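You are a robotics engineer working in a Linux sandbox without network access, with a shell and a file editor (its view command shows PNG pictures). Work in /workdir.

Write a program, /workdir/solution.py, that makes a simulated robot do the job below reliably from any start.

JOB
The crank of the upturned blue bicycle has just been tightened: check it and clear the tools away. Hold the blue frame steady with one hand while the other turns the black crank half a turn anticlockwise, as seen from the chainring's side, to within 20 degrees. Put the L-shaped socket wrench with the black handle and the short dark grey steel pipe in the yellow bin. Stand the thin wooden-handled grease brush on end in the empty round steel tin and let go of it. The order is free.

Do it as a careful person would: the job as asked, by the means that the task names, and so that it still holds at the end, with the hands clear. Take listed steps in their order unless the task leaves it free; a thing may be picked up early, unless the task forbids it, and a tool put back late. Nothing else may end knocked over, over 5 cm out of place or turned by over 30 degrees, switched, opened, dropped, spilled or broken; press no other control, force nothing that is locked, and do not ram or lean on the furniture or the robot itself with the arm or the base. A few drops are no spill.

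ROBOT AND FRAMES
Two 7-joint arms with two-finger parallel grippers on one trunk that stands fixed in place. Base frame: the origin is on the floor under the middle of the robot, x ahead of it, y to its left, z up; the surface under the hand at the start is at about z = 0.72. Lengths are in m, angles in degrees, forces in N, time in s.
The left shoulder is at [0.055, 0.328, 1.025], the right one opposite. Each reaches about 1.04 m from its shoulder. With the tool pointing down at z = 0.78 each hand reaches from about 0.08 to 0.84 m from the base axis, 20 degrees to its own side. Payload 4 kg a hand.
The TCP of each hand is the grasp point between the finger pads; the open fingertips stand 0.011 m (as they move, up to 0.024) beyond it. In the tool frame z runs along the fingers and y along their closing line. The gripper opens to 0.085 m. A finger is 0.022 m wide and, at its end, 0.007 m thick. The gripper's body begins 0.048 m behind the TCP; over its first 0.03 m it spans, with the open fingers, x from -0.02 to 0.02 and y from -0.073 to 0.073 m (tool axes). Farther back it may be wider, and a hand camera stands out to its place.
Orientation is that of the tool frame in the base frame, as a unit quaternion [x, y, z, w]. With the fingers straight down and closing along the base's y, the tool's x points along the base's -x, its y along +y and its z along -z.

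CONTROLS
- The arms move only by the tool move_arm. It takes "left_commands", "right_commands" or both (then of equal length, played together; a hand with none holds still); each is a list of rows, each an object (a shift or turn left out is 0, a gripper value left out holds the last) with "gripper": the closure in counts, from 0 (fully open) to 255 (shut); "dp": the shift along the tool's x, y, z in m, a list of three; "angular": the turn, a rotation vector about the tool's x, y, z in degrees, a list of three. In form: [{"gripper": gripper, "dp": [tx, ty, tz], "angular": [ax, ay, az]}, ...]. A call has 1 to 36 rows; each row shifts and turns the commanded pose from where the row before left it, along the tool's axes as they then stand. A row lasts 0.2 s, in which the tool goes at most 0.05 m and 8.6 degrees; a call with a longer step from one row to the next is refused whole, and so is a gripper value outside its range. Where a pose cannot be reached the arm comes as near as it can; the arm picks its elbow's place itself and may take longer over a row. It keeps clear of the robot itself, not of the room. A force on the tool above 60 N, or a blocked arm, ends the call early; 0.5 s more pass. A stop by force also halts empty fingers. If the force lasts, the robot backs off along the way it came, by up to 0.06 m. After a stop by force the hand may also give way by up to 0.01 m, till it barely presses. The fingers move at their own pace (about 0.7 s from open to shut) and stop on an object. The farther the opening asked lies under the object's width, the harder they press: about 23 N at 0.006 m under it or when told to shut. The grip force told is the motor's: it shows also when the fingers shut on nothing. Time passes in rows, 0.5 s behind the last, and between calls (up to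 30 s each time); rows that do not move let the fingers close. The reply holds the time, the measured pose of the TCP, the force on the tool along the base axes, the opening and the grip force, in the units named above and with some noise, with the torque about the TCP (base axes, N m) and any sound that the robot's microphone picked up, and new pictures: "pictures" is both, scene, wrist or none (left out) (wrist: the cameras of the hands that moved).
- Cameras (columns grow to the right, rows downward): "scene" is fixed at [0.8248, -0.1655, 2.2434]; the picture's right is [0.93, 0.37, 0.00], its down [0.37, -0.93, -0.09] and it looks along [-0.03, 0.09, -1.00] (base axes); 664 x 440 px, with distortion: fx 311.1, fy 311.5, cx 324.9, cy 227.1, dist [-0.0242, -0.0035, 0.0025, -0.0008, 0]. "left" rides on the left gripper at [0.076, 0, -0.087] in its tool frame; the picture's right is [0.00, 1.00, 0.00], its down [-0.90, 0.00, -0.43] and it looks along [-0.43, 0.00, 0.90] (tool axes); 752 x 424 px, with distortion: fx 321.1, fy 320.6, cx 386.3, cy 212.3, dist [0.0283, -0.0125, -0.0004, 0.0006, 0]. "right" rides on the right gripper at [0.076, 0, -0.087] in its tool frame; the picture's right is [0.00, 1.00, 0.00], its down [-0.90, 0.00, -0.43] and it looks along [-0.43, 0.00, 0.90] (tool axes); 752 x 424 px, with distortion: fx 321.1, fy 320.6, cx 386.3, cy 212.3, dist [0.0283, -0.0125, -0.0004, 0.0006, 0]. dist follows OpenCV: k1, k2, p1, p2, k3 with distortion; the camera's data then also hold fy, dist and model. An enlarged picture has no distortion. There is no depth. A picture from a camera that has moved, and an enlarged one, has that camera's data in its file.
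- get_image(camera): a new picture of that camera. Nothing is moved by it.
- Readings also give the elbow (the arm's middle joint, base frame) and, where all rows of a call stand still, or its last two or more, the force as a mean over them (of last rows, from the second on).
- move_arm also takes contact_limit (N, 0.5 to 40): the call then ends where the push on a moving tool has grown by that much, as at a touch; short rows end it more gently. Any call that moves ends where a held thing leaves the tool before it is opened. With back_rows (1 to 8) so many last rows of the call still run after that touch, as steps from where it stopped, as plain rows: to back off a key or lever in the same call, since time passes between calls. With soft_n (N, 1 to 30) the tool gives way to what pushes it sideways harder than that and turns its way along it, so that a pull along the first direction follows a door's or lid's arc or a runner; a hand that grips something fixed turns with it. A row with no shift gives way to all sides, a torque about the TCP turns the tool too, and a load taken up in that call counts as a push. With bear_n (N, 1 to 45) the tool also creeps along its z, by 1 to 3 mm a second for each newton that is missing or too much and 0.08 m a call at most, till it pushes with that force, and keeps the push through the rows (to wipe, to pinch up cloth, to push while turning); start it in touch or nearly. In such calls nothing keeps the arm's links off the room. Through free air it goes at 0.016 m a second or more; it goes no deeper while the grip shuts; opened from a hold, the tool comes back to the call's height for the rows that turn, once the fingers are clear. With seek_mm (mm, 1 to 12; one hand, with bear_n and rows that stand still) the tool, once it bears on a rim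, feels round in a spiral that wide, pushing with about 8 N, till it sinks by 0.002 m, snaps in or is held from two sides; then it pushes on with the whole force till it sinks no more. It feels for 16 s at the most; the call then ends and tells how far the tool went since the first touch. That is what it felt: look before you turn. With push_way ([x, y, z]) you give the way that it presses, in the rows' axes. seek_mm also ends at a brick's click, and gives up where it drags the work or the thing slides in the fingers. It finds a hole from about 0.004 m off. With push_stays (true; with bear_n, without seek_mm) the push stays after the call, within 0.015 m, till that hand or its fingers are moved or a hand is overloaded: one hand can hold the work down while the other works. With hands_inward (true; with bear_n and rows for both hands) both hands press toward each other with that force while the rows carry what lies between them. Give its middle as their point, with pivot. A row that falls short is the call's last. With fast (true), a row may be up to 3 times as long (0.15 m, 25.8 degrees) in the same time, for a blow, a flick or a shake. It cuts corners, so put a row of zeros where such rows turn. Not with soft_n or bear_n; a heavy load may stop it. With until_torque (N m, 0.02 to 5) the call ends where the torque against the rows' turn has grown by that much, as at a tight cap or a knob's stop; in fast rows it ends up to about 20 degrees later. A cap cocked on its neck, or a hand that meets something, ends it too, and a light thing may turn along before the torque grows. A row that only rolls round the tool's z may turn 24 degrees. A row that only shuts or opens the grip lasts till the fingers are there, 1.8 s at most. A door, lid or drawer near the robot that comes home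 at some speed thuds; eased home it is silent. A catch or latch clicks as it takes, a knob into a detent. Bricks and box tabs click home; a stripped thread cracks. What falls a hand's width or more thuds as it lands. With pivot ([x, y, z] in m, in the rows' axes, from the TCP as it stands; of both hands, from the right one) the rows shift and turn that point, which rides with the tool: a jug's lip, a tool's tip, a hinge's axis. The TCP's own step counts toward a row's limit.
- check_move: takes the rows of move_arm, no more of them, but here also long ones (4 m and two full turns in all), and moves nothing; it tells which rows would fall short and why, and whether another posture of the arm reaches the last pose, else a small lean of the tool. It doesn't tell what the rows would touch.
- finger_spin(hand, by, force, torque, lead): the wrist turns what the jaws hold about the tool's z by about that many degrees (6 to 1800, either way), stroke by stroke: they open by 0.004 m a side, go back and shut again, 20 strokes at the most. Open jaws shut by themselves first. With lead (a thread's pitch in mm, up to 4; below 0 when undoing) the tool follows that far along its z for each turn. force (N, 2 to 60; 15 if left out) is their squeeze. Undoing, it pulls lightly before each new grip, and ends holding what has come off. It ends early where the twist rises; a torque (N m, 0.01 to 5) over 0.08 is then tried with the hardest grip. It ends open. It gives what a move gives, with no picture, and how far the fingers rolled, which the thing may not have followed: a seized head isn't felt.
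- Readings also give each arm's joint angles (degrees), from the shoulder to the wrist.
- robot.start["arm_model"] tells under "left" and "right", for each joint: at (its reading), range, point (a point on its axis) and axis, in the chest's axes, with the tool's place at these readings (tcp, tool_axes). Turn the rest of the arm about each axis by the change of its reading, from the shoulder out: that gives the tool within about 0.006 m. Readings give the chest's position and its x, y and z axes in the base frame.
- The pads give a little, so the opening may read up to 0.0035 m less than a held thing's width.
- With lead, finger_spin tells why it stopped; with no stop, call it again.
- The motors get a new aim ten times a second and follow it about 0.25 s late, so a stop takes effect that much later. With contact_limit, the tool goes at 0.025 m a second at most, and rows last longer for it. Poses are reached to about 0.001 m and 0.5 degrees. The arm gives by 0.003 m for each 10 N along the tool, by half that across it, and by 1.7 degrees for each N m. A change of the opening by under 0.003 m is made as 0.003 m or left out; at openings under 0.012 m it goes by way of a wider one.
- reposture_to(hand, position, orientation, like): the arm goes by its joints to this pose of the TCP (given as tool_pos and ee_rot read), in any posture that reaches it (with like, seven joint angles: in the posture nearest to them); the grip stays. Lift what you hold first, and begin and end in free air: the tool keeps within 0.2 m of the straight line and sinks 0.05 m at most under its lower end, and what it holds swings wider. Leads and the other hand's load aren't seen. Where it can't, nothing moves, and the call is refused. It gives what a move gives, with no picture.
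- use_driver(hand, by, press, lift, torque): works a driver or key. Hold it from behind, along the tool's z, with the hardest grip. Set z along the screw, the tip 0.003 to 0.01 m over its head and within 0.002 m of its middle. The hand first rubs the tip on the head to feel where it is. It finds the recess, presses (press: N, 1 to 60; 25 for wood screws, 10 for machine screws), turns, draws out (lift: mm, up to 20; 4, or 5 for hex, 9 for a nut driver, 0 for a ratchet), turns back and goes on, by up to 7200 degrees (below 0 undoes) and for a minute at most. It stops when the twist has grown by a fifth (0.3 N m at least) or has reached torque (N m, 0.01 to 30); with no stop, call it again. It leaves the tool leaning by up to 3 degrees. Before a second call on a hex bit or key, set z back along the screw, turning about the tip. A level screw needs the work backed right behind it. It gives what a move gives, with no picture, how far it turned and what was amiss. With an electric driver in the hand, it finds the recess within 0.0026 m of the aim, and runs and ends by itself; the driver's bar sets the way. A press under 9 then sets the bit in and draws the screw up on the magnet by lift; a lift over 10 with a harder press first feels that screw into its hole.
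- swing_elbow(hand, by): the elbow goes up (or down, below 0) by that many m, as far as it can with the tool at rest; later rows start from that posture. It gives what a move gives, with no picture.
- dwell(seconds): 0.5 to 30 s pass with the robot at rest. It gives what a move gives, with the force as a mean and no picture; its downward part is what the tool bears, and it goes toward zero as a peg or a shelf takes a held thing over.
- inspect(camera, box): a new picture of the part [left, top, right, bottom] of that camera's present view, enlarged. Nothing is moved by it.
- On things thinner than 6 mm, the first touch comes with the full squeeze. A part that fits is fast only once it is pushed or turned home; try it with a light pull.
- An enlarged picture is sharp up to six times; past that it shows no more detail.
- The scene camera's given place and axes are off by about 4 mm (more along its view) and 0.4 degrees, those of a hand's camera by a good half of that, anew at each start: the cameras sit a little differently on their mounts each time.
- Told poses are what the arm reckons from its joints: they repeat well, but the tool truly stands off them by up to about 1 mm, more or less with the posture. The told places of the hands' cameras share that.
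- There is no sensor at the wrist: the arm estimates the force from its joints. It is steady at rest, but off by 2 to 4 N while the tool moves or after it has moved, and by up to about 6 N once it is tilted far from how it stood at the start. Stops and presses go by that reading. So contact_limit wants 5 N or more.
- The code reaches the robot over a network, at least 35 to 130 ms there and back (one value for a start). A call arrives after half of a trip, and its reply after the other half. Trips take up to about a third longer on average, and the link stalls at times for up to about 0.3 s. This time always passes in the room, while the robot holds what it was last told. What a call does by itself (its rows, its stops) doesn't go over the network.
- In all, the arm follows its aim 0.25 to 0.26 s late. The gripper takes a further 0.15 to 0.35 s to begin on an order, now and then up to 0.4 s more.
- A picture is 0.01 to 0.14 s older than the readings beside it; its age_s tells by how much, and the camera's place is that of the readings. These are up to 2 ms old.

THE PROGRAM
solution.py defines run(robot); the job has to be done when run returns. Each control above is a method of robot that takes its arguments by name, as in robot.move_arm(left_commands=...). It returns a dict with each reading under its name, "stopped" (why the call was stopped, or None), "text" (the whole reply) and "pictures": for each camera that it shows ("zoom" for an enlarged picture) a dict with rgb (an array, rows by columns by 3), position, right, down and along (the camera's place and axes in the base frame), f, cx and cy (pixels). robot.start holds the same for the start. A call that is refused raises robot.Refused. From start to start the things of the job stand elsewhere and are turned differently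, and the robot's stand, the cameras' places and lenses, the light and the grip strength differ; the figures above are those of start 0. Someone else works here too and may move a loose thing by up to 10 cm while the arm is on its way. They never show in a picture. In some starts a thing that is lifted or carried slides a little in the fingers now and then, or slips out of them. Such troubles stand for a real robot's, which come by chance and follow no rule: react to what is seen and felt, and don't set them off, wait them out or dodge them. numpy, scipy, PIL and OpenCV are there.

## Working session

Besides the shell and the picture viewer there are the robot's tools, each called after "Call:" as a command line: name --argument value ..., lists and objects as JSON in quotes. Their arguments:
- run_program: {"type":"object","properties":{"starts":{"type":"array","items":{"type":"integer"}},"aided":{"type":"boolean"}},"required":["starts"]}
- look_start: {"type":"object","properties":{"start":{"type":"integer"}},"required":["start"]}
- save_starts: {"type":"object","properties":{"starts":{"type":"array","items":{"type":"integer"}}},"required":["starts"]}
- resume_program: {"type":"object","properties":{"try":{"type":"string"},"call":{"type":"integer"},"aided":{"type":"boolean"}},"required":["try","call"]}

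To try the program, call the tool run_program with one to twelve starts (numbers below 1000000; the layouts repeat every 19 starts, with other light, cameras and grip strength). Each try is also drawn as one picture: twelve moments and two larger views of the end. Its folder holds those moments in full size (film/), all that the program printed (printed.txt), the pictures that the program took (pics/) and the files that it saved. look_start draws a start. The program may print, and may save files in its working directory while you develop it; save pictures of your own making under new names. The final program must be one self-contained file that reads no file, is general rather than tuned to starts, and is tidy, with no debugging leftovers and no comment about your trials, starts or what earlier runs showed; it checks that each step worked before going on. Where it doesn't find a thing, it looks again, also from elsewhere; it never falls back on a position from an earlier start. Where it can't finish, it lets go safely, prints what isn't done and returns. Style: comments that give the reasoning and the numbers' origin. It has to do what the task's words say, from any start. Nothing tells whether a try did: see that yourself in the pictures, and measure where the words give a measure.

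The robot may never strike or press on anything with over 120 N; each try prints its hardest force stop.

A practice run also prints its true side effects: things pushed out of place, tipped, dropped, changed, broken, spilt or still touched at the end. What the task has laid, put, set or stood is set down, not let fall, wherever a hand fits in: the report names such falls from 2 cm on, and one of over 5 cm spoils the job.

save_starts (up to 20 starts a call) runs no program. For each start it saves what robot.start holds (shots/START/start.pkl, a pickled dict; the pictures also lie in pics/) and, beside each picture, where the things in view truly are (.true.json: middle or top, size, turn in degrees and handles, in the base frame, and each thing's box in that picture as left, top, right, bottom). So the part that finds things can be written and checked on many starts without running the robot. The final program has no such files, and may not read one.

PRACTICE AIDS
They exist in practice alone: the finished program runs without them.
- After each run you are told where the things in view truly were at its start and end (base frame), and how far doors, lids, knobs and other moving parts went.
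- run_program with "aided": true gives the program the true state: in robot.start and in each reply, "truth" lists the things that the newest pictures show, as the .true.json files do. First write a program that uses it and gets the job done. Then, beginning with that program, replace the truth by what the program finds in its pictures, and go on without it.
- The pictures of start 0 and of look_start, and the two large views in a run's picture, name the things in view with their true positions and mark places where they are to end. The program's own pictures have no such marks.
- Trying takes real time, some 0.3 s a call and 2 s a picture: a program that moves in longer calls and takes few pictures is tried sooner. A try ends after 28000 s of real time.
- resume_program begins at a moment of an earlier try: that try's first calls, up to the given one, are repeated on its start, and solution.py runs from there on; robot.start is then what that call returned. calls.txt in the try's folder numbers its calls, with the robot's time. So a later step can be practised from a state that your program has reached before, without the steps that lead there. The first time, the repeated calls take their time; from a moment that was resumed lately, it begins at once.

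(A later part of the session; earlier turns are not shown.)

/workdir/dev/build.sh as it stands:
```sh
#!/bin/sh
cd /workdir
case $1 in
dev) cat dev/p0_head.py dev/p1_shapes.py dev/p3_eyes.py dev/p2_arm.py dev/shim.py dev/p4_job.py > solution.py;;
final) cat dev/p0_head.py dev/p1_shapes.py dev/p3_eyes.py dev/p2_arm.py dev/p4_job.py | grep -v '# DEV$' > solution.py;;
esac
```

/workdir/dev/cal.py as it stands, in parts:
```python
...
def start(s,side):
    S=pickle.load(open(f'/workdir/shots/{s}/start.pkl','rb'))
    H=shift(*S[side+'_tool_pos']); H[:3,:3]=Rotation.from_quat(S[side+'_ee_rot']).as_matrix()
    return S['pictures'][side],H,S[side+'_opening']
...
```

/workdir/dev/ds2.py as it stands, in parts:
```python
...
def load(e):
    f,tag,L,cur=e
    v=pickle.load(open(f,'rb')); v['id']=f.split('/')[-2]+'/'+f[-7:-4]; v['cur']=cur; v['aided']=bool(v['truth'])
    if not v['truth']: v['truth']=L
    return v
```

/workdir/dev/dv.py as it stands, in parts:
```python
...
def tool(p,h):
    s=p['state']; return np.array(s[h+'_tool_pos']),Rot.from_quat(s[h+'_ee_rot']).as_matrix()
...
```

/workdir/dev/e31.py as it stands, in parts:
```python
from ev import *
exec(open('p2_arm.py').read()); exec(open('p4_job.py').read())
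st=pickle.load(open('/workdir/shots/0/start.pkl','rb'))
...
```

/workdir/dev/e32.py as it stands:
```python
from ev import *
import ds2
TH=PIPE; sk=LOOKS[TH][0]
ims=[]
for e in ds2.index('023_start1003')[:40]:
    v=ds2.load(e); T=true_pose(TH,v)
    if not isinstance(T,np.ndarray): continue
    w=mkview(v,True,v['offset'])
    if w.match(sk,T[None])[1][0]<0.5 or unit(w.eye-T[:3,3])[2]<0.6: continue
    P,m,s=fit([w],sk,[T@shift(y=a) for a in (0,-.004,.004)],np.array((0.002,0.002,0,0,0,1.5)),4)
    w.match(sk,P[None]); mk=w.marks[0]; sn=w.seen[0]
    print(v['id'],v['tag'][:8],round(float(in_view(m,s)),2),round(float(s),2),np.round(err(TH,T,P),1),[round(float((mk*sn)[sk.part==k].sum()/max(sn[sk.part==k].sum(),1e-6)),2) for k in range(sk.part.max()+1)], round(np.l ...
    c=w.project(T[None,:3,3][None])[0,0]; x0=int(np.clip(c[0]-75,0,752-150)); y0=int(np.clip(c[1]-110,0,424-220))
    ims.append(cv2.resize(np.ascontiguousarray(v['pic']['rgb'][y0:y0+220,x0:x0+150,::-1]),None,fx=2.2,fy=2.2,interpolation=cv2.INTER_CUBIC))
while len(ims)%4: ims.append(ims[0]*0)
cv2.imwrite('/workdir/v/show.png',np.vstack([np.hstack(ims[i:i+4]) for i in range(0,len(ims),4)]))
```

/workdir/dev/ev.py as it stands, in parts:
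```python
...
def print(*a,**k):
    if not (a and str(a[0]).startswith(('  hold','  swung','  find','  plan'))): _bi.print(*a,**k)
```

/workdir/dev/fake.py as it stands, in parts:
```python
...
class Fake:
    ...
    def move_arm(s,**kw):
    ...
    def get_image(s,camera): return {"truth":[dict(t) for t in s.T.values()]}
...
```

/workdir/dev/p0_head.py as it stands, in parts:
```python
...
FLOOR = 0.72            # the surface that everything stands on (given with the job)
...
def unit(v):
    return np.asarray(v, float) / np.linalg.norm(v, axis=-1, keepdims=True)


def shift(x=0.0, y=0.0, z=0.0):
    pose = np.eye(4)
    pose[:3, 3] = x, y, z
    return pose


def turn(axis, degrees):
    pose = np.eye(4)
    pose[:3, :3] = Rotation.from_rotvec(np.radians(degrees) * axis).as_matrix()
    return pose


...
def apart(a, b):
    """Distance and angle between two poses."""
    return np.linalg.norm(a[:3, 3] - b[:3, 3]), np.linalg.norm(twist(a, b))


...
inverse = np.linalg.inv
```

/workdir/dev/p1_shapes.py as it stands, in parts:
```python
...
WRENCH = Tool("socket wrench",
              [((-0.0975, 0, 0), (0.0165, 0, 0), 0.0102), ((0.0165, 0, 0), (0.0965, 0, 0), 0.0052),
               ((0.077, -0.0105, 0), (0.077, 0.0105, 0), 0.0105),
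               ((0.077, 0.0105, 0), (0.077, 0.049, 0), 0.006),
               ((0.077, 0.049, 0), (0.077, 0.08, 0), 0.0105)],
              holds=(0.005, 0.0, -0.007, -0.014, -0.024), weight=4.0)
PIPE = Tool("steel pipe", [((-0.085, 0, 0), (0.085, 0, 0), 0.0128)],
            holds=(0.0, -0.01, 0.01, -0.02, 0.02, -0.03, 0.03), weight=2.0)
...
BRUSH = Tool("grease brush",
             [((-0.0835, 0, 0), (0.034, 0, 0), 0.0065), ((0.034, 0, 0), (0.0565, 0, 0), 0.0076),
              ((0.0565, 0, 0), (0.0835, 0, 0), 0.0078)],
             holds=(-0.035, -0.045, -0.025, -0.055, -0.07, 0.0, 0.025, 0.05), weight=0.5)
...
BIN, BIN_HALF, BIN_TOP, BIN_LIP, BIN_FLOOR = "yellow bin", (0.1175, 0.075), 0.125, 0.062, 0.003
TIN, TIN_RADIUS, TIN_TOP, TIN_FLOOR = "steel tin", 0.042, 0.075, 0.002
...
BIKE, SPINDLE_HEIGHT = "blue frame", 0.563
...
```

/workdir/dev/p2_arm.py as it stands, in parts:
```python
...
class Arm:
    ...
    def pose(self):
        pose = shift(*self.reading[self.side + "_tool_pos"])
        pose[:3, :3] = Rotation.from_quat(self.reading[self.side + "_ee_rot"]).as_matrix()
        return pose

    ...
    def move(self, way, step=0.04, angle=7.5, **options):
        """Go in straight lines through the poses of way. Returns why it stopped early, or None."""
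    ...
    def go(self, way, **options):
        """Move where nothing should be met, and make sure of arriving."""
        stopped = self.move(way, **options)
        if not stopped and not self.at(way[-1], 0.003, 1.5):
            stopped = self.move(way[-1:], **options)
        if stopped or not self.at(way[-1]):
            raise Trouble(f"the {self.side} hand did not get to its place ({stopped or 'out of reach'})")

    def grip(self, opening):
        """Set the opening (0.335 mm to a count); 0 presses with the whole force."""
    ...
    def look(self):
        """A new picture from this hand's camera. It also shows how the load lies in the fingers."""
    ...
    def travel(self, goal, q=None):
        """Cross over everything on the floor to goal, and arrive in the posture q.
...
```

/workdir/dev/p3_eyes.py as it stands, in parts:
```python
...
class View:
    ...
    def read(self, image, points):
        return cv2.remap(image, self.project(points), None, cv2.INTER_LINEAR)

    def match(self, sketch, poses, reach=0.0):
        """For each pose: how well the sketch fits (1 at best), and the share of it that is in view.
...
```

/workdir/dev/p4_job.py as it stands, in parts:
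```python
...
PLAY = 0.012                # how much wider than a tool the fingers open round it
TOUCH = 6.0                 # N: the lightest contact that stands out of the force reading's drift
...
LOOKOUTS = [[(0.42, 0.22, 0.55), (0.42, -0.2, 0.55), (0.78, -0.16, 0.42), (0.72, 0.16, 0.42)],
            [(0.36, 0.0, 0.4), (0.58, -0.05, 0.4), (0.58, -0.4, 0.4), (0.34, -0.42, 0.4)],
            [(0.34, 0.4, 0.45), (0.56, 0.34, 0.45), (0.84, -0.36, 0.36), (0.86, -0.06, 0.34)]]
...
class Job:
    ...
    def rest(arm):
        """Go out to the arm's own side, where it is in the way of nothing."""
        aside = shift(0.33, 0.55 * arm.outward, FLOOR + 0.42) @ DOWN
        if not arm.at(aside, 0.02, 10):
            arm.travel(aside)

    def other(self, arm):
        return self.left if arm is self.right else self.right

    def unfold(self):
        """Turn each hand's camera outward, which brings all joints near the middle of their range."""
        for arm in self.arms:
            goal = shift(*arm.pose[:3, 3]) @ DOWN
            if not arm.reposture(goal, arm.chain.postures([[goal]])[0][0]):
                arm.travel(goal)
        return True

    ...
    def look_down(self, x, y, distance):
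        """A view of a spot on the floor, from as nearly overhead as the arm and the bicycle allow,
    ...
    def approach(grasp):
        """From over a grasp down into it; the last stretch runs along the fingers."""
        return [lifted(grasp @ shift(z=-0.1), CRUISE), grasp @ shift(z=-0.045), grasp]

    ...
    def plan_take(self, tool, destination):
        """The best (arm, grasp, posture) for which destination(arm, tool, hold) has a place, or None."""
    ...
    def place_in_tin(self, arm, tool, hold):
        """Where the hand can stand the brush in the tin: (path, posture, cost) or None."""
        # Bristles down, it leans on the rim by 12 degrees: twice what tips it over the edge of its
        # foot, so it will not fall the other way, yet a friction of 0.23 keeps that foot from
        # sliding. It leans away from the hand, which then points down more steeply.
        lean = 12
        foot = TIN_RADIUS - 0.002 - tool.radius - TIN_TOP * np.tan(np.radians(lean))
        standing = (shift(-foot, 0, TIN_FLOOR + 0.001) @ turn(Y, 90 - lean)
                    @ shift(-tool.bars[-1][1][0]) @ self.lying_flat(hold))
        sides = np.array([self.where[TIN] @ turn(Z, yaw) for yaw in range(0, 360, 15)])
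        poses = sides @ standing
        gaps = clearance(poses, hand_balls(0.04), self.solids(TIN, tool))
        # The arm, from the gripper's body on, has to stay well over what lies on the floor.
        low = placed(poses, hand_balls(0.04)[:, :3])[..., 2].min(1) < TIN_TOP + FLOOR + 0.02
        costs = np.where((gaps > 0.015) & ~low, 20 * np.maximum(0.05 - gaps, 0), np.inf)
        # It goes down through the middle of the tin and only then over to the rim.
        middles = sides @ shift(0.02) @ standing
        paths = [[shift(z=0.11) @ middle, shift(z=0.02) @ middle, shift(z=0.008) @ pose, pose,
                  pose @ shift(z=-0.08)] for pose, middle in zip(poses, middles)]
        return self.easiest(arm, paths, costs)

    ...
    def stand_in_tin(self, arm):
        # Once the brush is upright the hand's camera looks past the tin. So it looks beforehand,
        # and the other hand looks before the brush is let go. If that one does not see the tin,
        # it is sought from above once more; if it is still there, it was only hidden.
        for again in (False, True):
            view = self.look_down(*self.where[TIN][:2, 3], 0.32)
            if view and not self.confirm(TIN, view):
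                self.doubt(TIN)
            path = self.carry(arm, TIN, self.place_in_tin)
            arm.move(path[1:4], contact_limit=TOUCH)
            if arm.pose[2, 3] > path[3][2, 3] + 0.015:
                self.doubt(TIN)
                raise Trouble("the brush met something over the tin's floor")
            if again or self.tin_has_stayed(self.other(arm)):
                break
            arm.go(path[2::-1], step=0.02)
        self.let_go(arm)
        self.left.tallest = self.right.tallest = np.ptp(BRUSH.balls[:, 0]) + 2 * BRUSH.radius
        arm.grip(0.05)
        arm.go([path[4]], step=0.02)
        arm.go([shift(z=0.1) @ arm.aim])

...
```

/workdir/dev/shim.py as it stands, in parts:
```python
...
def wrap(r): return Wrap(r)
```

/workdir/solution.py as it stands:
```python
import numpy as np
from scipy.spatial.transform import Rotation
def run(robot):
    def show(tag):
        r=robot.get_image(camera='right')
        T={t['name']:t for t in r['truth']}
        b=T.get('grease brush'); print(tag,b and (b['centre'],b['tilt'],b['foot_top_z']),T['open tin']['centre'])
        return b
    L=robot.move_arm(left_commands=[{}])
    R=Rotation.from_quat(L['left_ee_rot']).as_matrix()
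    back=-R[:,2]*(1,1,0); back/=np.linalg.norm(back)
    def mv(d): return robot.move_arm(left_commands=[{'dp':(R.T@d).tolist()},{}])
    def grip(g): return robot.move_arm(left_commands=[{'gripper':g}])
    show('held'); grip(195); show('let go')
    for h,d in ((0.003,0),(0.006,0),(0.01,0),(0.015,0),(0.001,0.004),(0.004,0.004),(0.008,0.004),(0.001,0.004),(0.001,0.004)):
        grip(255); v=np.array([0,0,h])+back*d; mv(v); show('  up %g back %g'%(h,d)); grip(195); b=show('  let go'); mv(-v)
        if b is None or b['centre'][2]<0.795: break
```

Call:
resume_program --try "026_start1011" --call 135 --aided true

```text
start 1011: the program ran to its end; ended at 333 s after 10 calls; force stops 0; side effects: none; picture: runs/028_start1011/film.png
truly, at the start (base frame, m): bicycle frame middle [0.969, 0.11, 1.018], turned -90.0 degrees; crank middle [0.914, 0.061, 1.289], turned to -0.5 degrees (shut 0.0, open 360.0); socket wrench middle [0.753, -0.122, 0.73], turned -168.0 degrees; spares bin middle [0.375, 0.346, 0.782], turned -30.0 degrees; steel pipe middle [0.797, -0.184, 0.732], turned -157.0 degrees; grease brush middle [0.459, 0.013, 0.727], turned -123.0 degrees; open tin middle [0.419, -0.215, 0.757], turned 64.0 degrees
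truly, at the end (base frame, m): bicycle frame middle [0.969, 0.11, 1.018], turned -90.0 degrees; crank middle [0.91, 0.083, 1.278], turned to 178.8 degrees (shut 0.0, open 360.0); socket wrench middle [0.364, 0.354, 0.734], turned -121.0 degrees; spares bin middle [0.375, 0.346, 0.782], turned -30.0 degrees; steel pipe middle [0.334, 0.36, 0.747], turned -123.0 degrees; grease brush middle [0.408, -0.235, 0.788], turned 68.0 degrees; open tin middle [0.419, -0.215, 0.757], turned 64.0 degrees; pliers handle middle [0.627, -0.264, 0.725], turned to 0.0 degrees (shut 0.0, open 28.0); black pliers middle [0.625, -0.275, 0.725], turned 10.0 degrees; pliers handle middle [0.618, -0.32, 0.726], turned to 0.0 degrees (shut 0.0, open 28.0); 13 mm spanner middle [0.591, -0.39, 0.723], turned -177.0 degrees; red pliers middle [0.623, -0.342, 0.726], turned 2.0 degrees; steel pin middle [0.679, -0.049, 0.723], turned -177.0 degrees; freewheel middle [0.748, -0.359, 0.739], turned -80.0 degrees; screwdriver middle [0.658, 0.111, 0.728], turned -152.0 degrees; crank dust cap middle [0.742, -0.016, 0.724], turned -90.0 degrees
truly, parts that move: crank turns from 0 (shut) to 360 (open) degrees: -0.5 at the start, -1.5 to 178.8 on the way, 178.8 at the end; chain turns from -100 (shut) to 100 (open) degrees: 8.6 at the start, -3.6 to 8.6 on the way, -3.6 at the end; rear derailleur turns from -14 (shut) to 14 (open) degrees: -0.4 at the start, -1 to -0.4 on the way, -1 at the end; chain turns from -100 (shut) to 100 (open) degrees: -7.9 at the start, -7.9 to -7.4 on the way, -7.4 at the end; chain turns from -100 (shut) to 100 (open) degrees: 13.7 at the start, 13.7 to 13.7 on the way, 13.7 at the end; chain turns from -100 (shut) to 100 (open) degrees: 8.6 at the start, 8.6 to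 8.8 on the way, 8.8 at the end; chain turns from -100 (shut) to 100 (open) degrees: 3.9 at the start, 3.6 to 3.9 on the way, 3.6 at the end; chain turns from -100 (shut) to 100 (open) degrees: -7.2 at the start, -7.3 to -7.2 on the way, -7.3 at the end
held ([0.406, -0.247, 0.806], 77, [0.723, 0.889]) [0.419, -0.215, 0.757]
let go ([0.406, -0.247, 0.806], 77, [0.723, 0.889]) [0.419, -0.215, 0.757]
  up 0.003 back 0 ([0.407, -0.247, 0.809], 77, [0.726, 0.892]) [0.419, -0.215, 0.757]
  let go ([0.408, -0.235, 0.788], 47, [0.722, 0.854]) [0.419, -0.215, 0.757]
```

```bash
cd /workdir; cat > dev/x_lean.py <<'E'

def run(robot):
    import pickle
    st=robot.start
    class A(Arm):
        def __init__(s,robot,side):
            s.robot,s.side=robot,side; s.held=None; s.reading=robot.move_arm(left_commands=[{}]); s.aim=s.pose
    arm=A(robot,'left')
    def truth():
        T={t['name']:t for t in robot.get_image(camera='right')['truth']}
        return T['grease brush'],T['open tin']
    def bpose(b,tin):
        # x toward the bristles (down)
        c=np.array(b['centre']); out=unit((c-tin['centre'])*(1,1,0)); yaw=np.radians(b['yaw']); d=np.array([np.cos(yaw),np.sin(yaw),0])
        if d@out<0: d=-d
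        t=np.radians(b['tilt']); up=np.cos(t)*d+np.sin(t)*Z
        y=np.cross(Z,d); P=shift(*c); P[:3,:3]=np.column_stack([-up,y,np.cross(-up,y)]); return P
    b,tin=truth(); P0=bpose(b,tin); hold=inverse(arm.pose)@P0
    side=np.degrees(np.arctan2(*(P0[:2,3]-tin['centre'][:2])[::-1]))
    res=[]
    for lean,h,gap in TRIALS:
        b,tin=truth()
        t=np.radians(lean); base=shift(*tin['centre'][:2],0.723)@turn(Z,side)
        foot=0.041-0.0075/np.cos(t)-0.072*np.tan(t)-gap
        up=np.array([np.sin(t),0,np.cos(t)]); P=shift(*(np.array([foot,0,0.007*np.sin(t)+h])+0.0835*up)); P[:3,:3]=np.column_stack([-up,Y,np.cross(-up,Y)])
        goal=base@P@inverse(hold)
        arm.move([shift(z=0.006)@arm.aim,shift(z=0.004)@goal,goal],step=0.008,angle=4)
        b1,_=truth(); arm.grip(0.02); arm.move([arm.aim@shift(z=1e-5)]); b2,tin=truth()
        print(lean,h,gap,'held',b1['tilt'],b1['foot_top_z'][0],'->',b2['tilt'],b2['foot_top_z'][0])
        arm.grip(0.05); P2=bpose(b2,tin)
        if b2['tilt']>=86: P2=base@P; P2[:3,3]=b2['centre']
        g=P2@inverse(hold)
        if apart(g,arm.pose)[1]>50: print('fell the other way'); break
        arm.move([g]); arm.grip(0)
        if arm.opening<0.008: print('missed'); break
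        b3,tin=truth()
        if b3['tilt']<86: hold=inverse(arm.pose)@bpose(b3,tin)
TRIALS=[(12,0.002,0.001),(12,0.004,0.001),(10,0.002,0.001),(10,0.004,0.001),(10,0.008,0.001),(10,0.002,0.004),(8,0.002,0.001),(8,0.004,0.001),(8,0.002,0.004),(8,0.004,0.004),(8,0.008,0.001),(6,0.002,0.001),(6,0.004,0.004),(6,0.002,0.004),(6,0.004,0.001)]
E
cat dev/p0_head.py dev/p1_shapes.py dev/p2_arm.py dev/x_lean.py > solution.py
```

```text
(no output)
```

Call:
resume_program --try "026_start1011" --call 135 --aided true

```text
start 1011: the program ran to its end; ended at 443 s after 161 calls; force stops 0; side effects: grease brush is still touched; picture: runs/029_start1011/film.png
truly, at the start (base frame, m): bicycle frame middle [0.969, 0.11, 1.018], turned -90.0 degrees; crank middle [0.914, 0.061, 1.289], turned to -0.5 degrees (shut 0.0, open 360.0); socket wrench middle [0.753, -0.122, 0.73], turned -168.0 degrees; spares bin middle [0.375, 0.346, 0.782], turned -30.0 degrees; steel pipe middle [0.797, -0.184, 0.732], turned -157.0 degrees; grease brush middle [0.459, 0.013, 0.727], turned -123.0 degrees; open tin middle [0.419, -0.215, 0.757], turned 64.0 degrees
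truly, at the end (base frame, m): bicycle frame middle [0.969, 0.11, 1.018], turned -90.0 degrees; crank middle [0.91, 0.083, 1.278], turned to 178.8 degrees (shut 0.0, open 360.0); socket wrench middle [0.364, 0.354, 0.734], turned -121.0 degrees; spares bin middle [0.375, 0.346, 0.782], turned -30.0 degrees; steel pipe middle [0.334, 0.36, 0.747], turned -123.0 degrees; grease brush middle [0.405, -0.25, 0.807], turned 70.0 degrees; open tin middle [0.417, -0.219, 0.757], turned 67.0 degrees; pliers handle middle [0.627, -0.264, 0.725], turned to 0.0 degrees (shut 0.0, open 28.0); black pliers middle [0.625, -0.275, 0.725], turned 10.0 degrees; pliers handle middle [0.618, -0.32, 0.726], turned to 0.0 degrees (shut 0.0, open 28.0); 13 mm spanner middle [0.591, -0.39, 0.723], turned -177.0 degrees; red pliers middle [0.623, -0.342, 0.726], turned 2.0 degrees; steel pin middle [0.679, -0.049, 0.723], turned -177.0 degrees; freewheel middle [0.748, -0.359, 0.739], turned -80.0 degrees; screwdriver middle [0.658, 0.111, 0.728], turned -152.0 degrees; crank dust cap middle [0.742, -0.016, 0.724], turned -90.0 degrees
truly, parts that move: crank turns from 0 (shut) to 360 (open) degrees: -0.5 at the start, -0.5 to 178.8 on the way, 178.8 at the end; pliers handle turns from 0 (shut) to 28 (open) degrees: 0 at the start, 0 to 0 on the way, 0 at the end; pliers handle turns from 0 (shut) to 28 (open) degrees: 0 at the start, 0 to 0 on the way, 0 at the end
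12 0.002 0.001 held 78 0.723 -> 77 0.723
12 0.004 0.001 held 77 0.725 -> 78 0.723
10 0.002 0.001 held 79 0.723 -> 79 0.723
10 0.004 0.001 held 80 0.727 -> 79 0.723
10 0.008 0.001 held 81 0.731 -> 79 0.723
10 0.002 0.004 held 80 0.724 -> 79 0.723
8 0.002 0.001 held 82 0.724 -> 82 0.724
8 0.004 0.001 held 82 0.727 -> 83 0.724
8 0.002 0.004 held 82 0.725 -> 81 0.724
8 0.004 0.004 held 82 0.727 -> 81 0.724
8 0.008 0.001 held 82 0.731 -> 82 0.724
6 0.002 0.001 held 83 0.725 -> 83 0.724
6 0.004 0.004 held 84 0.727 -> 83 0.724
6 0.002 0.004 held 84 0.725 -> 81 0.724
6 0.004 0.001 held 84 0.727 -> 83 0.724
```

```bash
cd /workdir; python3 - <<'E'
import glob,re
out=[]
for f in sorted(glob.glob('runs/0*/log.txt')):
    t0=None; prev=None
    for ln in open(f):
        m=re.match(r'   #(\d+) t=(\d+) (\w+) (\w) n=(\d+)( cl)? \[(.*?)\].* o ([\d.]+) ([\d.]+)',ln)
        if not m: continue
        t=int(m.group(2)); o=float(m.group(8)); g=float(m.group(9)); z=float(m.group(7).split(',')[2])
        if m.group(5)=='1' and g>15 and z<0.77 and 0.008<o<0.03: t0=t; side=m.group(4); o0=o
        elif t0 is not None and m.group(4)==side and (o<0.006):
            out.append((t-t0,round(z,2),o0,f.split('/')[1][1:])); t0=None
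        elif t0 is not None and m.group(4)==side and g<5: t0=None
print(len(out)); print(sorted(out))
E
```

```text
35
[(1, 0.79, 0.0122, '24_start1010'), (1, 0.79, 0.0123, '19_start34'), (1, 0.79, 0.013, '26_start1010'), (2, 0.79, 0.0122, '23_start1010'), (2, 0.79, 0.0122, '23_start1010'), (2, 0.79, 0.0123, '25_start34'), (2, 0.79, 0.0128, '22_start1000'), (2, 0.79, 0.0129, '22_start1005'), (3, 0.87, 0.0122, '23_start1010'), (3, 0.87, 0.0128, '20_start67'), (3, 0.9, 0.0122, '20_start88'), (3, 0.9, 0.0123, '25_start34'), (3, 0.91, 0.0124, '23_start1003'), (3, 0.91, 0.0124, '23_start1003'), (3, 0.91, 0.0128, '10_start17'), (4, 0.96, 0.013, '20_start88'), (4, 0.99, 0.0129, '25_start34'), (5, 0.93, 0.0124, '22_start1000'), (5, 0.93, 0.0127, '26_start1013'), (5, 0.93, 0.0133, '24_start1010'), (6, 0.93, 0.0128, '20_start67'), (6, 0.95, 0.0127, '22_start1001'), (6, 0.95, 0.0128, '26_start1012'), (6, 0.95, 0.013, '23_start1010'), (7, 0.93, 0.0124, '21_start67'), (7, 0.93, 0.013, '23_start1010'), (7, 0.95, 0.0122, '23_start1010'), (7, 1.0, 0.0128, '25_start1003'), (7, 1.02, 0.0121, '25_start67'), (8, 1.0, 0.0128, '25_start67'), (11, 0.79, 0.013, '21_start88'), (18, 0.82, 0.0122, '24_start1010'), (26, 0.88, 0.0124, '25_start1003'), (27, 0.91, 0.0124, '25_start1003'), (28, 0.9, 0.0128, '25_start67')]
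```

```bash
cd /workdir/dev; python3 - <<'E'
s=open('p4_job.py').read()
def rep(a,b):
    global s
    assert s.count(a)==1,a
    s=s.replace(a,b)
rep('''        # Bristles down, it leans on the rim by 12 degrees: twice what tips it over the edge of its
        # foot, so it will not fall the other way, yet a friction of 0.23 keeps that foot from
        # sliding. It leans away from the hand, which then points down more steeply.
        lean = 12
''','''        # Bristles down, it leans on the rim by 8 degrees. That is past the 5 that tip it over the
        # edge of its foot, so it will not fall the other way, yet a friction of 0.16 keeps that foot
        # from sliding. It leans away from the hand, which then points down more steeply.
        lean = 8
''')
rep('''            arm.move(path[1:4], contact_limit=TOUCH)
            if arm.pose[2, 3] > path[3][2, 3] + 0.015:
''','''            # It feels for the tin's floor, because even a short fall can make the foot slide out.
            if not arm.move(path[1:3], contact_limit=TOUCH):
                arm.move([shift(z=-0.01) @ path[3]], step=0.002, contact_limit=TOUCH)
            if arm.pose[2, 3] > path[3][2, 3] + 0.015:
''')
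open('p4_job.py','w').write(s)
E
cd ..; grep -n "find steel pipe\|Looking\|plan" runs/026_start1012/log.txt | cut -c1-130 | head -80
```

```text
56:  find steel pipe | [0.5742, -0.26] 9 0.39 0.53
64:  find steel pipe | [0.6167, -0.2736] 15 0.41 0.64
68:  find steel pipe | [0.7969, -0.1842] 22 0.43 1.00
72:  find steel pipe | [0.4238, 0.3062] 25 0.42 0.60
77:  find steel pipe | [0.7958, -0.1838] 22 0.46 0.99
82:  find steel pipe | [0.616, -0.2707] 11 0.38 0.97
86:  find steel pipe | [0.6065, -0.2645] 11 0.46 0.59
89:  find steel pipe | [0.7982, -0.1847] 23 0.56 0.39
92:  find steel pipe | [0.1983, -0.3715] 89 0.84 0.22
95:  find steel pipe | [0.5236, -0.777] -5 0.48 0.20
99:  find steel pipe | [0.615, -0.2704] 11 0.43 0.77
104:  find steel pipe | [0.6715, -0.5184] 82 0.33 0.52
109:  find steel pipe | [0.3758, -0.1484] 110 0.26 0.26
112:  find steel pipe | [0.2232, 0.4913] 24 0.43 0.49
116:  find steel pipe | [0.6245, -0.2767] 15 0.44 0.69
120:  find steel pipe | [0.7564, 0.2894] 166 0.46 0.63
126:  find steel pipe | [0.5722, 0.5811] 19 0.46 0.34
131:  find steel pipe | [0.6376, 0.5875] 15 0.39 0.68
133:  plan socket wrench place_in_bin right 3.57 [[0.899, -0.0, 0.438], [-0.004, 0.0, 0.019]]
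172:  find steel pipe | [0.2068, 0.0541] 89 0.41 0.59
178:  find steel pipe | [0.6099, -0.2758] 15 0.36 0.70
181:  find steel pipe | [0.7573, 0.2883] 166 0.60 0.42
185:  find steel pipe | [0.4024, 0.2949] 26 0.41 0.47
189:  find steel pipe | [0.573, 0.5775] 19 0.47 0.30
194:  find steel pipe | [0.3674, 0.2741] 25 0.36 0.56
200:  find steel pipe | [0.6374, 0.5871] 14 0.42 0.71
206:  find steel pipe | [0.2951, 0.4215] 25 0.60 0.27
209:  find steel pipe | [0.2155, -0.0613] 91 0.77 0.35
212:  find steel pipe | [0.796, -0.185] 22 0.60 0.41
215:  find steel pipe | [0.5239, -0.7798] 15 0.55 0.20
219:  find steel pipe | [0.3322, -0.0605] 23 0.38 0.49
224:  find steel pipe | [0.6311, -0.2678] 10 0.43 0.78
229:  find steel pipe | [0.7149, -0.441] 144 0.40 0.68
234:  find steel pipe | [0.3292, 0.4255] 24 0.33 1.00
237:  find steel pipe | [0.2149, 0.1675] 89 0.35 0.74
241:  find steel pipe | [0.6006, -0.2831] 15 0.55 0.38
245:  find steel pipe | [0.7966, -0.1843] 22 0.47 0.86
249:  find steel pipe | [0.795, -0.1858] 23 0.38 0.65
250:Looking again: the steel pipe is nowhere to be seen.
257:  find steel pipe | [0.2102, 0.591] 91 0.40 0.74
262:  find steel pipe | [0.4048, 0.285] 25 0.32 0.95
265:  find steel pipe | [0.7966, -0.1842] 22 0.46 0.93
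270:  find steel pipe | [0.6385, 0.6001] 16 0.42 0.54
276:  find steel pipe | [0.7966, -0.1838] 22 0.52 0.82
282:  find steel pipe | [0.3032, 0.459] 24 0.46 0.66
287:  find steel pipe | [0.3458, 0.3572] 24 0.48 0.71
293:  find steel pipe | [0.2355, 0.3085] 115 0.32 0.75
296:  find steel pipe | [0.381, 0.2707] 25 0.40 0.96
299:  find steel pipe | [0.6262, -0.3343] 2 0.37 0.77
302:  find steel pipe | [0.3527, -0.1023] 23 0.34 0.85
307:  find steel pipe | [0.4238, 0.3771] 113 0.48 0.45
312:  find steel pipe | [0.3513, 0.3638] 27 0.36 1.00
315:  find steel pipe | [0.2165, -0.1475] 90 0.80 0.25
319:  find steel pipe | [0.7959, -0.1847] 22 0.52 1.00
322:  find steel pipe | [0.5224, -0.5015] 162 0.56 0.18
327:  find steel pipe | [0.3085, -0.4745] 18 0.34 0.22
332:  find steel pipe | [0.6285, -0.332] 3 0.34 0.81
333:  plan steel pipe place_in_bin right 0.81 [[0.985, -0.0, 0.174], [0.0, 0.0, 0.013]]
341:  find steel pipe | [0.6313, -0.2669] 10 0.49 0.71 | [0.7961, -0.1836] 22 0.48 1.00
344:  find steel pipe | [0.7959, -0.1829] 23 0.51 0.92 | [0.7958, -0.1829] 23 0.51 0.92
372:  find steel pipe | [0.3422, 0.4213] 24 0.70 1.00 | [0.3419, 0.4211] 24 0.70 1.00
374:  plan grease brush place_in_tin left 0.08 [[0.866, -0.0, 0.5], [0.03, 0.0, 0.042]]
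396:Looking again: the grease brush left the fingers.
404:  plan grease brush place_in_tin left 0.08 [[0.866, -0.0, 0.5], [0.03, 0.0, 0.042]]
```

```bash
cd /workdir/dev; sed -i "s/ds2.index('023_start1003')\[:40\]/ds2.index(sys.argv[1])[:int(sys.argv[2])]/" e32.py; python3 e32.py 026_start1012 70 | tail -20
```

```text
026_start1012/002 find_bik 0.33 0.6 [-1.2  0.5 -0.6] [0.31, 0.21, 0.17, 0.84, 0.24, 0.0] 0.75
026_start1012/009 look_dow 0.43 1.0 [ 0.2 -0.  -0.8] [0.42, 0.36, 0.27, 0.97, 0.33, 0.02] 0.41
026_start1012/010 look_dow 0.3 0.74 [-2.8 -3.5 -2.1] [0.22, 0.47, 0.1, 0.57, 0.3, 0.1] 0.54
026_start1012/011 look_dow 0.46 0.99 [ 0.8 -0.7 -0.8] [0.5, 0.42, 0.17, 0.99, 0.31, 0.03] 0.26
026_start1012/021 look_dow 0.62 0.74 [ 0.6  0.5 -0.6] [0.78, 0.45, 0.82, 0.99, -0.08, 0.01] 0.38
026_start1012/022 look_dow 0.4 0.6 [ 0.5 -0.   0.6] [0.37, 0.4, 0.13, 0.86, 0.33, 0.0] 0.34
026_start1012/025 watch<ta 0.51 0.75 [ 0.5 -0.5 -0.2] [0.52, 0.51, 0.22, 0.97, 0.33, 0.08] 0.29
026_start1012/026 watch<ta 0.6 0.5 [ 0.6 -1.1 -0.4] [0.61, 0.0, 0.16, 0.96, 0.23, 0.0] 0.17
026_start1012/032 look_dow 0.41 1.0 [-0.  -0.2 -0.4] [0.42, 0.34, 0.29, 0.97, 0.3, 0.04] 0.4
026_start1012/033 look_dow 0.31 0.82 [-2.2 -4.  -1.1] [0.22, 0.46, 0.01, 0.61, 0.36, 0.15] 0.52
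026_start1012/042 look_dow 0.47 1.0 [ 0.6 -0.5 -0.8] [0.52, 0.41, 0.44, 0.99, 0.27, 0.08] 0.27
026_start1012/046 look_dow 0.58 0.69 [ 1.6  0.2 -0.4] [0.8, 0.52, 0.98, 0.99, -0.38, 0.0] 0.39
026_start1012/047 look_dow 0.47 0.86 [ 0.6 -0.  -0.6] [0.5, 0.37, 0.24, 0.9, 0.38, 0.08] 0.33
026_start1012/048 look_dow 0.38 0.64 [-0.   0.8 -0.2] [0.48, 0.39, 0.75, 0.86, -0.32, 0.06] 0.39
026_start1012/051 look_dow 0.46 0.93 [ 0.5 -0.  -0.6] [0.41, 0.43, 0.29, 0.99, 0.27, 0.06] 0.41
026_start1012/053 look_dow 0.51 0.82 [ 0.3 -0.3 -0.6] [0.51, 0.42, 0.39, 0.99, 0.24, 0.05] 0.27
026_start1012/063 look_dow 0.52 1.0 [ 1.5  0.2 -0.6] [0.68, 0.4, 0.94, 1.0, -0.11, 0.03] 0.42
026_start1012/064 look_dow 0.49 1.0 [ 0.2 -0.  -0.8] [0.52, 0.43, 0.45, 0.97, 0.31, 0.06] 0.33
026_start1012/067 watch<ta 0.48 1.0 [ 0.6 -0.8 -0.6] [0.53, 0.39, 0.29, 0.98, 0.34, 0.01] 0.27
026_start1012/068 watch<ta 0.51 0.92 [ 0.5 -1.5 -0.4] [0.64, 0.44, 0.18, 0.72, 0.19, 0.05] 0.16
```

View /workdir/v/show.png

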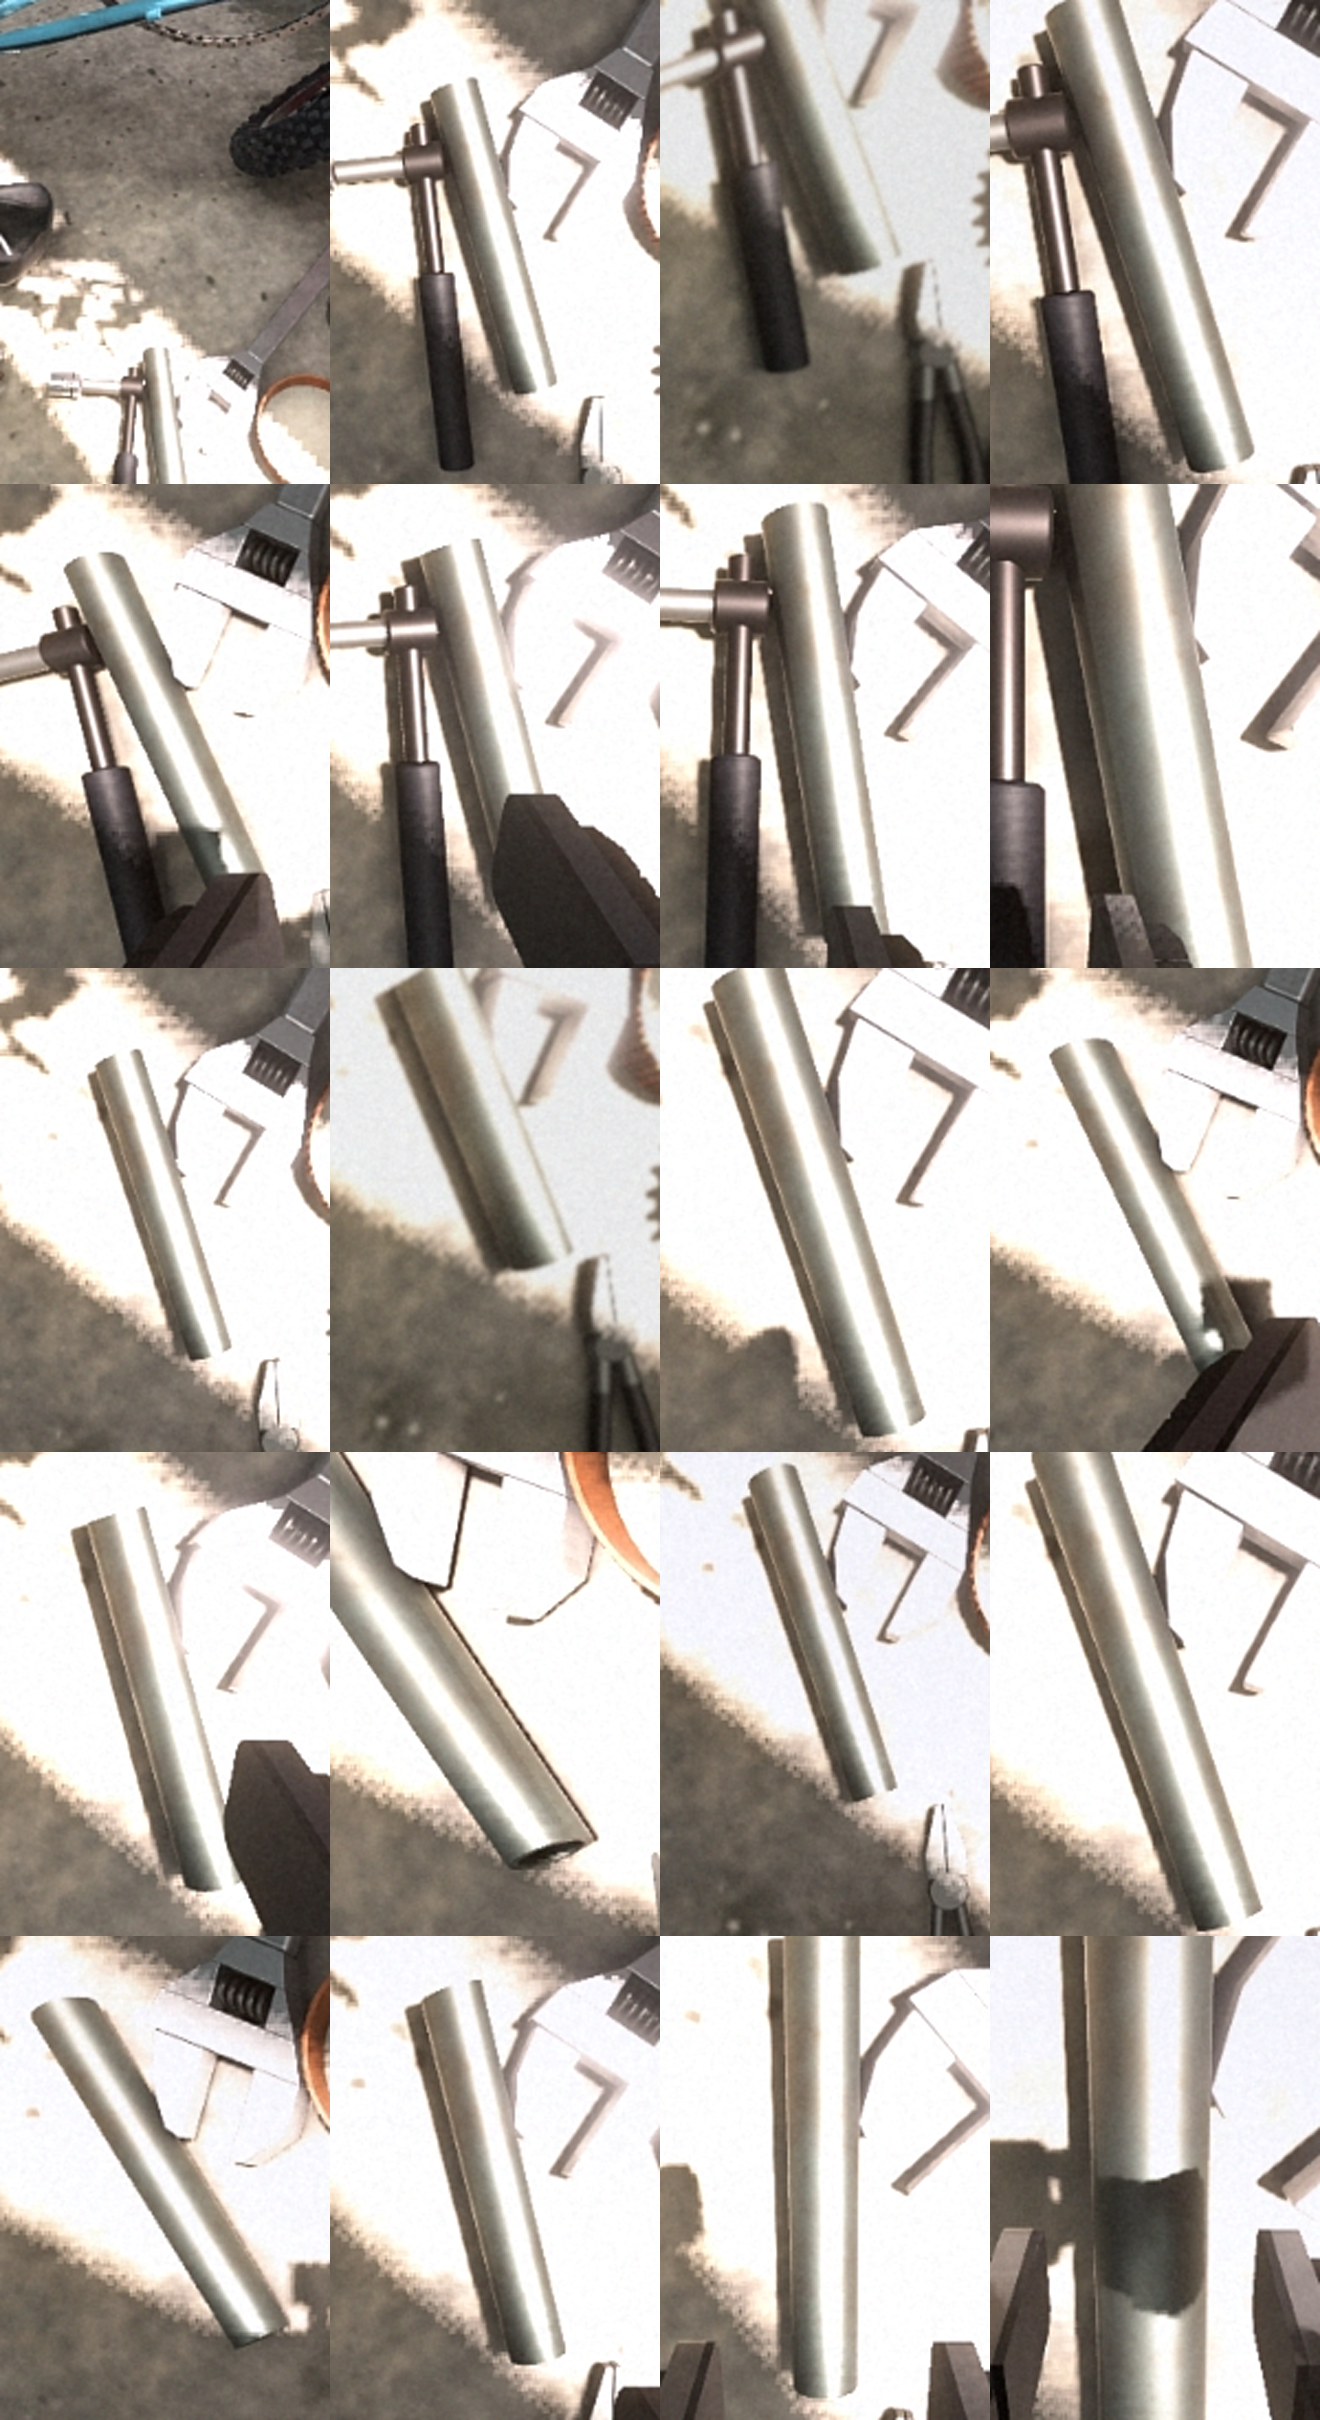

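Call:
save_starts --starts '[1003,1012,2000,2001,2002,2003,2004,2005,2006,2007,2008,2009,2010,2011,2012,2013,2014,2015,2016,2017]'

```text
shots/1003: start.pkl, pics/000_scene.true.json, pics/000_right.true.json, pics/000_left.true.json
shots/1012: start.pkl, pics/000_scene.true.json, pics/000_right.true.json, pics/000_left.true.json
shots/2000: start.pkl, pics/000_scene.true.json, pics/000_right.true.json, pics/000_left.true.json
shots/2001: start.pkl, pics/000_scene.true.json, pics/000_right.true.json, pics/000_left.true.json
shots/2002: start.pkl, pics/000_scene.true.json, pics/000_right.true.json, pics/000_left.true.json
shots/2003: start.pkl, pics/000_scene.true.json, pics/000_right.true.json, pics/000_left.true.json
shots/2004: start.pkl, pics/000_scene.true.json, pics/000_right.true.json, pics/000_left.true.json
shots/2005: start.pkl, pics/000_scene.true.json, pics/000_right.true.json, pics/000_left.true.json
shots/2006: start.pkl, pics/000_scene.true.json, pics/000_right.true.json, pics/000_left.true.json
shots/2007: start.pkl, pics/000_scene.true.json, pics/000_right.true.json, pics/000_left.true.json
shots/2008: start.pkl, pics/000_scene.true.json, pics/000_right.true.json, pics/000_left.true.json
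shots/2009: start.pkl, pics/000_scene.true.json, pics/000_right.true.json, pics/000_left.true.json
shots/2010: start.pkl, pics/000_scene.true.json, pics/000_right.true.json, pics/000_left.true.json
shots/2011: start.pkl, pics/000_scene.true.json, pics/000_right.true.json, pics/000_left.true.json
shots/2012: start.pkl, pics/000_scene.true.json, pics/000_right.true.json, pics/000_left.true.json
shots/2013: start.pkl, pics/000_scene.true.json, pics/000_right.true.json, pics/000_left.true.json
shots/2014: start.pkl, pics/000_scene.true.json, pics/000_right.true.json, pics/000_left.true.json
shots/2015: start.pkl, pics/000_scene.true.json, pics/000_right.true.json, pics/000_left.true.json
shots/2016: start.pkl, pics/000_scene.true.json, pics/000_right.true.json, pics/000_left.true.json
shots/2017: start.pkl, pics/000_scene.true.json, pics/000_right.true.json, pics/000_left.true.json
```

```bash
cd /workdir; python3 -c "
import json;d=json.load(open('shots/1003/pics/000_scene.true.json'));print(str(d)[:700])"; ls shots | wc -l; ls runs | sed 's/.*start//' | sort -n | uniq | tr '\n' ' '; du -sh runs shots; df -h . | tail -1
```

```text
{'time_s': 0.0, 'things': [{'name': 'bicycle frame', 'centre': [0.969, 0.11, 1.018], 'size': [0.9, 0.258, 0.596], 'yaw': -90.0, 'tilt': 0, 'foot_top_z': [0.72, 1.316], 'box': [129, 307, 455, 393]}, {'name': 'crank', 'centre': [0.914, 0.061, 1.289], 'handles': [[0.901, -0.022, 1.327]], 'moves': 'turns', 'axis': [-0.98, -0.17, 0.0], 'pivot': [0.96, 0.08, 1.283], 'now': -0.5, 'shut_open': [0.0, 360.0], 'box': [214, 330, 323, 402]}, {'name': 'socket wrench', 'centre': [0.753, -0.122, 0.73], 'size': [0.195, 0.021, 0.09], 'yaw': -168.0, 'tilt': 90, 'foot_top_z': [0.72, 0.741], 'box': [248, 243, 273, 297]}, {'name': 'spares bin', 'centre': [0.413, 0.33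, 0.782], 'size': [0.15, 0.235, 0.125], 'yaw': 
119
0 1 2 3 4 5 6 7 8 9 10 11 12 13 14 15 16 17 18 28 34 36 38 41 48 51 54 61 67 75 76 81 88 95 1000 1001 1002 1003 1004 1005 1006 1007 1008 1009 1010 1011 1012 1013 5.7G	runs
485M	shots
/dev/vda        252G  8.2G   74G  11% /
```

```bash
cd /workdir; cat > dev/e38.py <<'E'
import glob,json,cv2,numpy as np,os
tried={int(r.split('start')[1]) for r in glob.glob('/workdir/runs/0*_start*') if os.path.exists(r+'/log.txt') and int(r.split('/')[-1][:3])>=10}
rows=[]
for d in glob.glob('/workdir/shots/*'):
    n=int(d.split('/')[-1]); im=cv2.imread(d+'/pics/000_scene.png'); T={t['name']:t for t in json.load(open(d+'/pics/000_scene.true.json'))['things']}
    r={}
    for k in ('steel pipe','socket wrench','grease brush','open tin','spares bin'):
        if k not in T: r[k]=(0,0); continue
        l,t,rr,b=T[k]['box']; c=im[max(t-3,0):b+3,max(l-3,0):rr+3]; r[k]=((c.min(-1)>225).mean(),c.mean())
    rows.append((n,r))
for k in ('steel pipe','socket wrench','grease brush','open tin','spares bin'):
    s=sorted(rows,key=lambda x:-x[1][k][0])
    print(k,' '.join('%d%s:%.2f'%(n,'*' if n in tried else '',r[k][0]) for n,r in s[:26]))
s=sorted(rows,key=lambda x:x[1]['steel pipe'][1]); print('dark',' '.join('%d%s:%.0f'%(n,'*' if n in tried else '',r['steel pipe'][1]) for n,r in s[:16]))
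E
python3 dev/e38.py
```

```text
steel pipe 1012*:0.59 69:0.47 22:0.41 2015:0.40 61*:0.39 2016:0.36 1*:0.34 2013:0.33 1003*:0.32 4*:0.23 74:0.20 76*:0.18 20:0.17 11*:0.12 93:0.11 28*:0.11 54*:0.09 57:0.08 47:0.08 5*:0.08 2012:0.08 2017:0.07 43:0.07 2001:0.06 2014:0.06 66:0.05
socket wrench 1003*:0.59 76*:0.51 22:0.43 2016:0.42 54*:0.38 67*:0.34 1012*:0.33 2015:0.31 69:0.31 48*:0.31 2013:0.23 20:0.22 61*:0.12 4*:0.07 1*:0.07 2010:0.04 74:0.02 47:0.02 57:0.02 11*:0.02 2014:0.02 40:0.01 43:0.01 44:0.01 2012:0.01 17*:0.01
grease brush 2006:0.10 81*:0.06 38*:0.02 41*:0.01 94:0.00 3*:0.00 83:0.00 84:0.00 75*:0.00 56:0.00 87:0.00 64:0.00 2014:0.00 69:0.00 54*:0.00 39:0.00 23:0.00 33:0.00 93:0.00 8*:0.00 42:0.00 5*:0.00 2009:0.00 17*:0.00 62:0.00 35:0.00
open tin 67*:0.40 2007:0.37 48*:0.36 2010:0.34 84:0.23 17*:0.19 32:0.17 81*:0.17 2005:0.14 2012:0.14 18*:0.12 2013:0.12 0*:0.12 41*:0.12 2008:0.11 2006:0.11 52:0.09 27:0.06 38*:0.06 13*:0.06 47:0.06 50:0.06 66:0.05 2*:0.05 60:0.04 43:0.04
spares bin 81*:0.16 95*:0.13 2006:0.10 88*:0.10 34*:0.07 2007:0.03 19:0.02 76*:0.01 26:0.01 98:0.01 2001:0.00 3*:0.00 83:0.00 84:0.00 75*:0.00 56:0.00 87:0.00 64:0.00 2014:0.00 69:0.00 54*:0.00 39:0.00 23:0.00 33:0.00 93:0.00 8*:0.00
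dark 2006:70 6*:78 88*:78 68:82 41*:82 77:82 59:82 79:84 98:86 38*:86 33:88 63:88 64:89 97:89 14*:89 65:89
```

```bash
cd /workdir; cat > dev/x_look.py <<'E'


def run(robot):
    robot = wrap(robot)
    job = Job(robot); job.unfold()
    T={t['name']:t for t in robot.start['truth']}
    def P(n,z): return shift(*T[n]['centre'][:2],z)@turn(Z,T[n]['yaw'])
    job.where={WRENCH:P('socket wrench',FLOOR+WRENCH.radius)@turn(Z,180)@shift(0,-0.0345),PIPE:P('steel pipe',FLOOR+PIPE.radius),BRUSH:P('grease brush',FLOOR+0.0065),BIN:P('spares bin',FLOOR)@turn(Z,-90),TIN:shift(*T['open tin']['centre'][:2],FLOOR),BIKE:shift(*T['crank']['pivot'])@turn(Z,-80)}
    def search(*a):
        try: job.look_down(*a)
        except Trouble as e: print('  trouble',e)
    def watch(arm): arm.look()
    def take(tool):
        plan=job.plan_take(tool,job.place_in_bin if tool is not BRUSH else job.place_in_tin)
        if not plan: return
        arm,grasp,posture=plan; job.rest(job.other(arm)); arm.grip(2*tool.radius+PLAY); over,near,_=job.approach(grasp)
        arm.travel(over,posture); watch(arm); arm.go([near]); watch(arm); arm.go([over])
    for g in LOOKOUTS[:2]:
        for l in g: search(*l)
    for l in LOOKOUTS[2][2:]: search(*l)
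    for th in (PIPE,WRENCH):
        x,y=job.where[th][:2,3]; search(x,y,0.28); search(x,y+0.12,0.5); take(th)
    search(*job.where[BRUSH][:2,3],0.28); search(*job.where[TIN][:2,3],0.32)
E
sh dev/build.sh dev; cat dev/x_look.py >> solution.py
```

```text
(no output)
```

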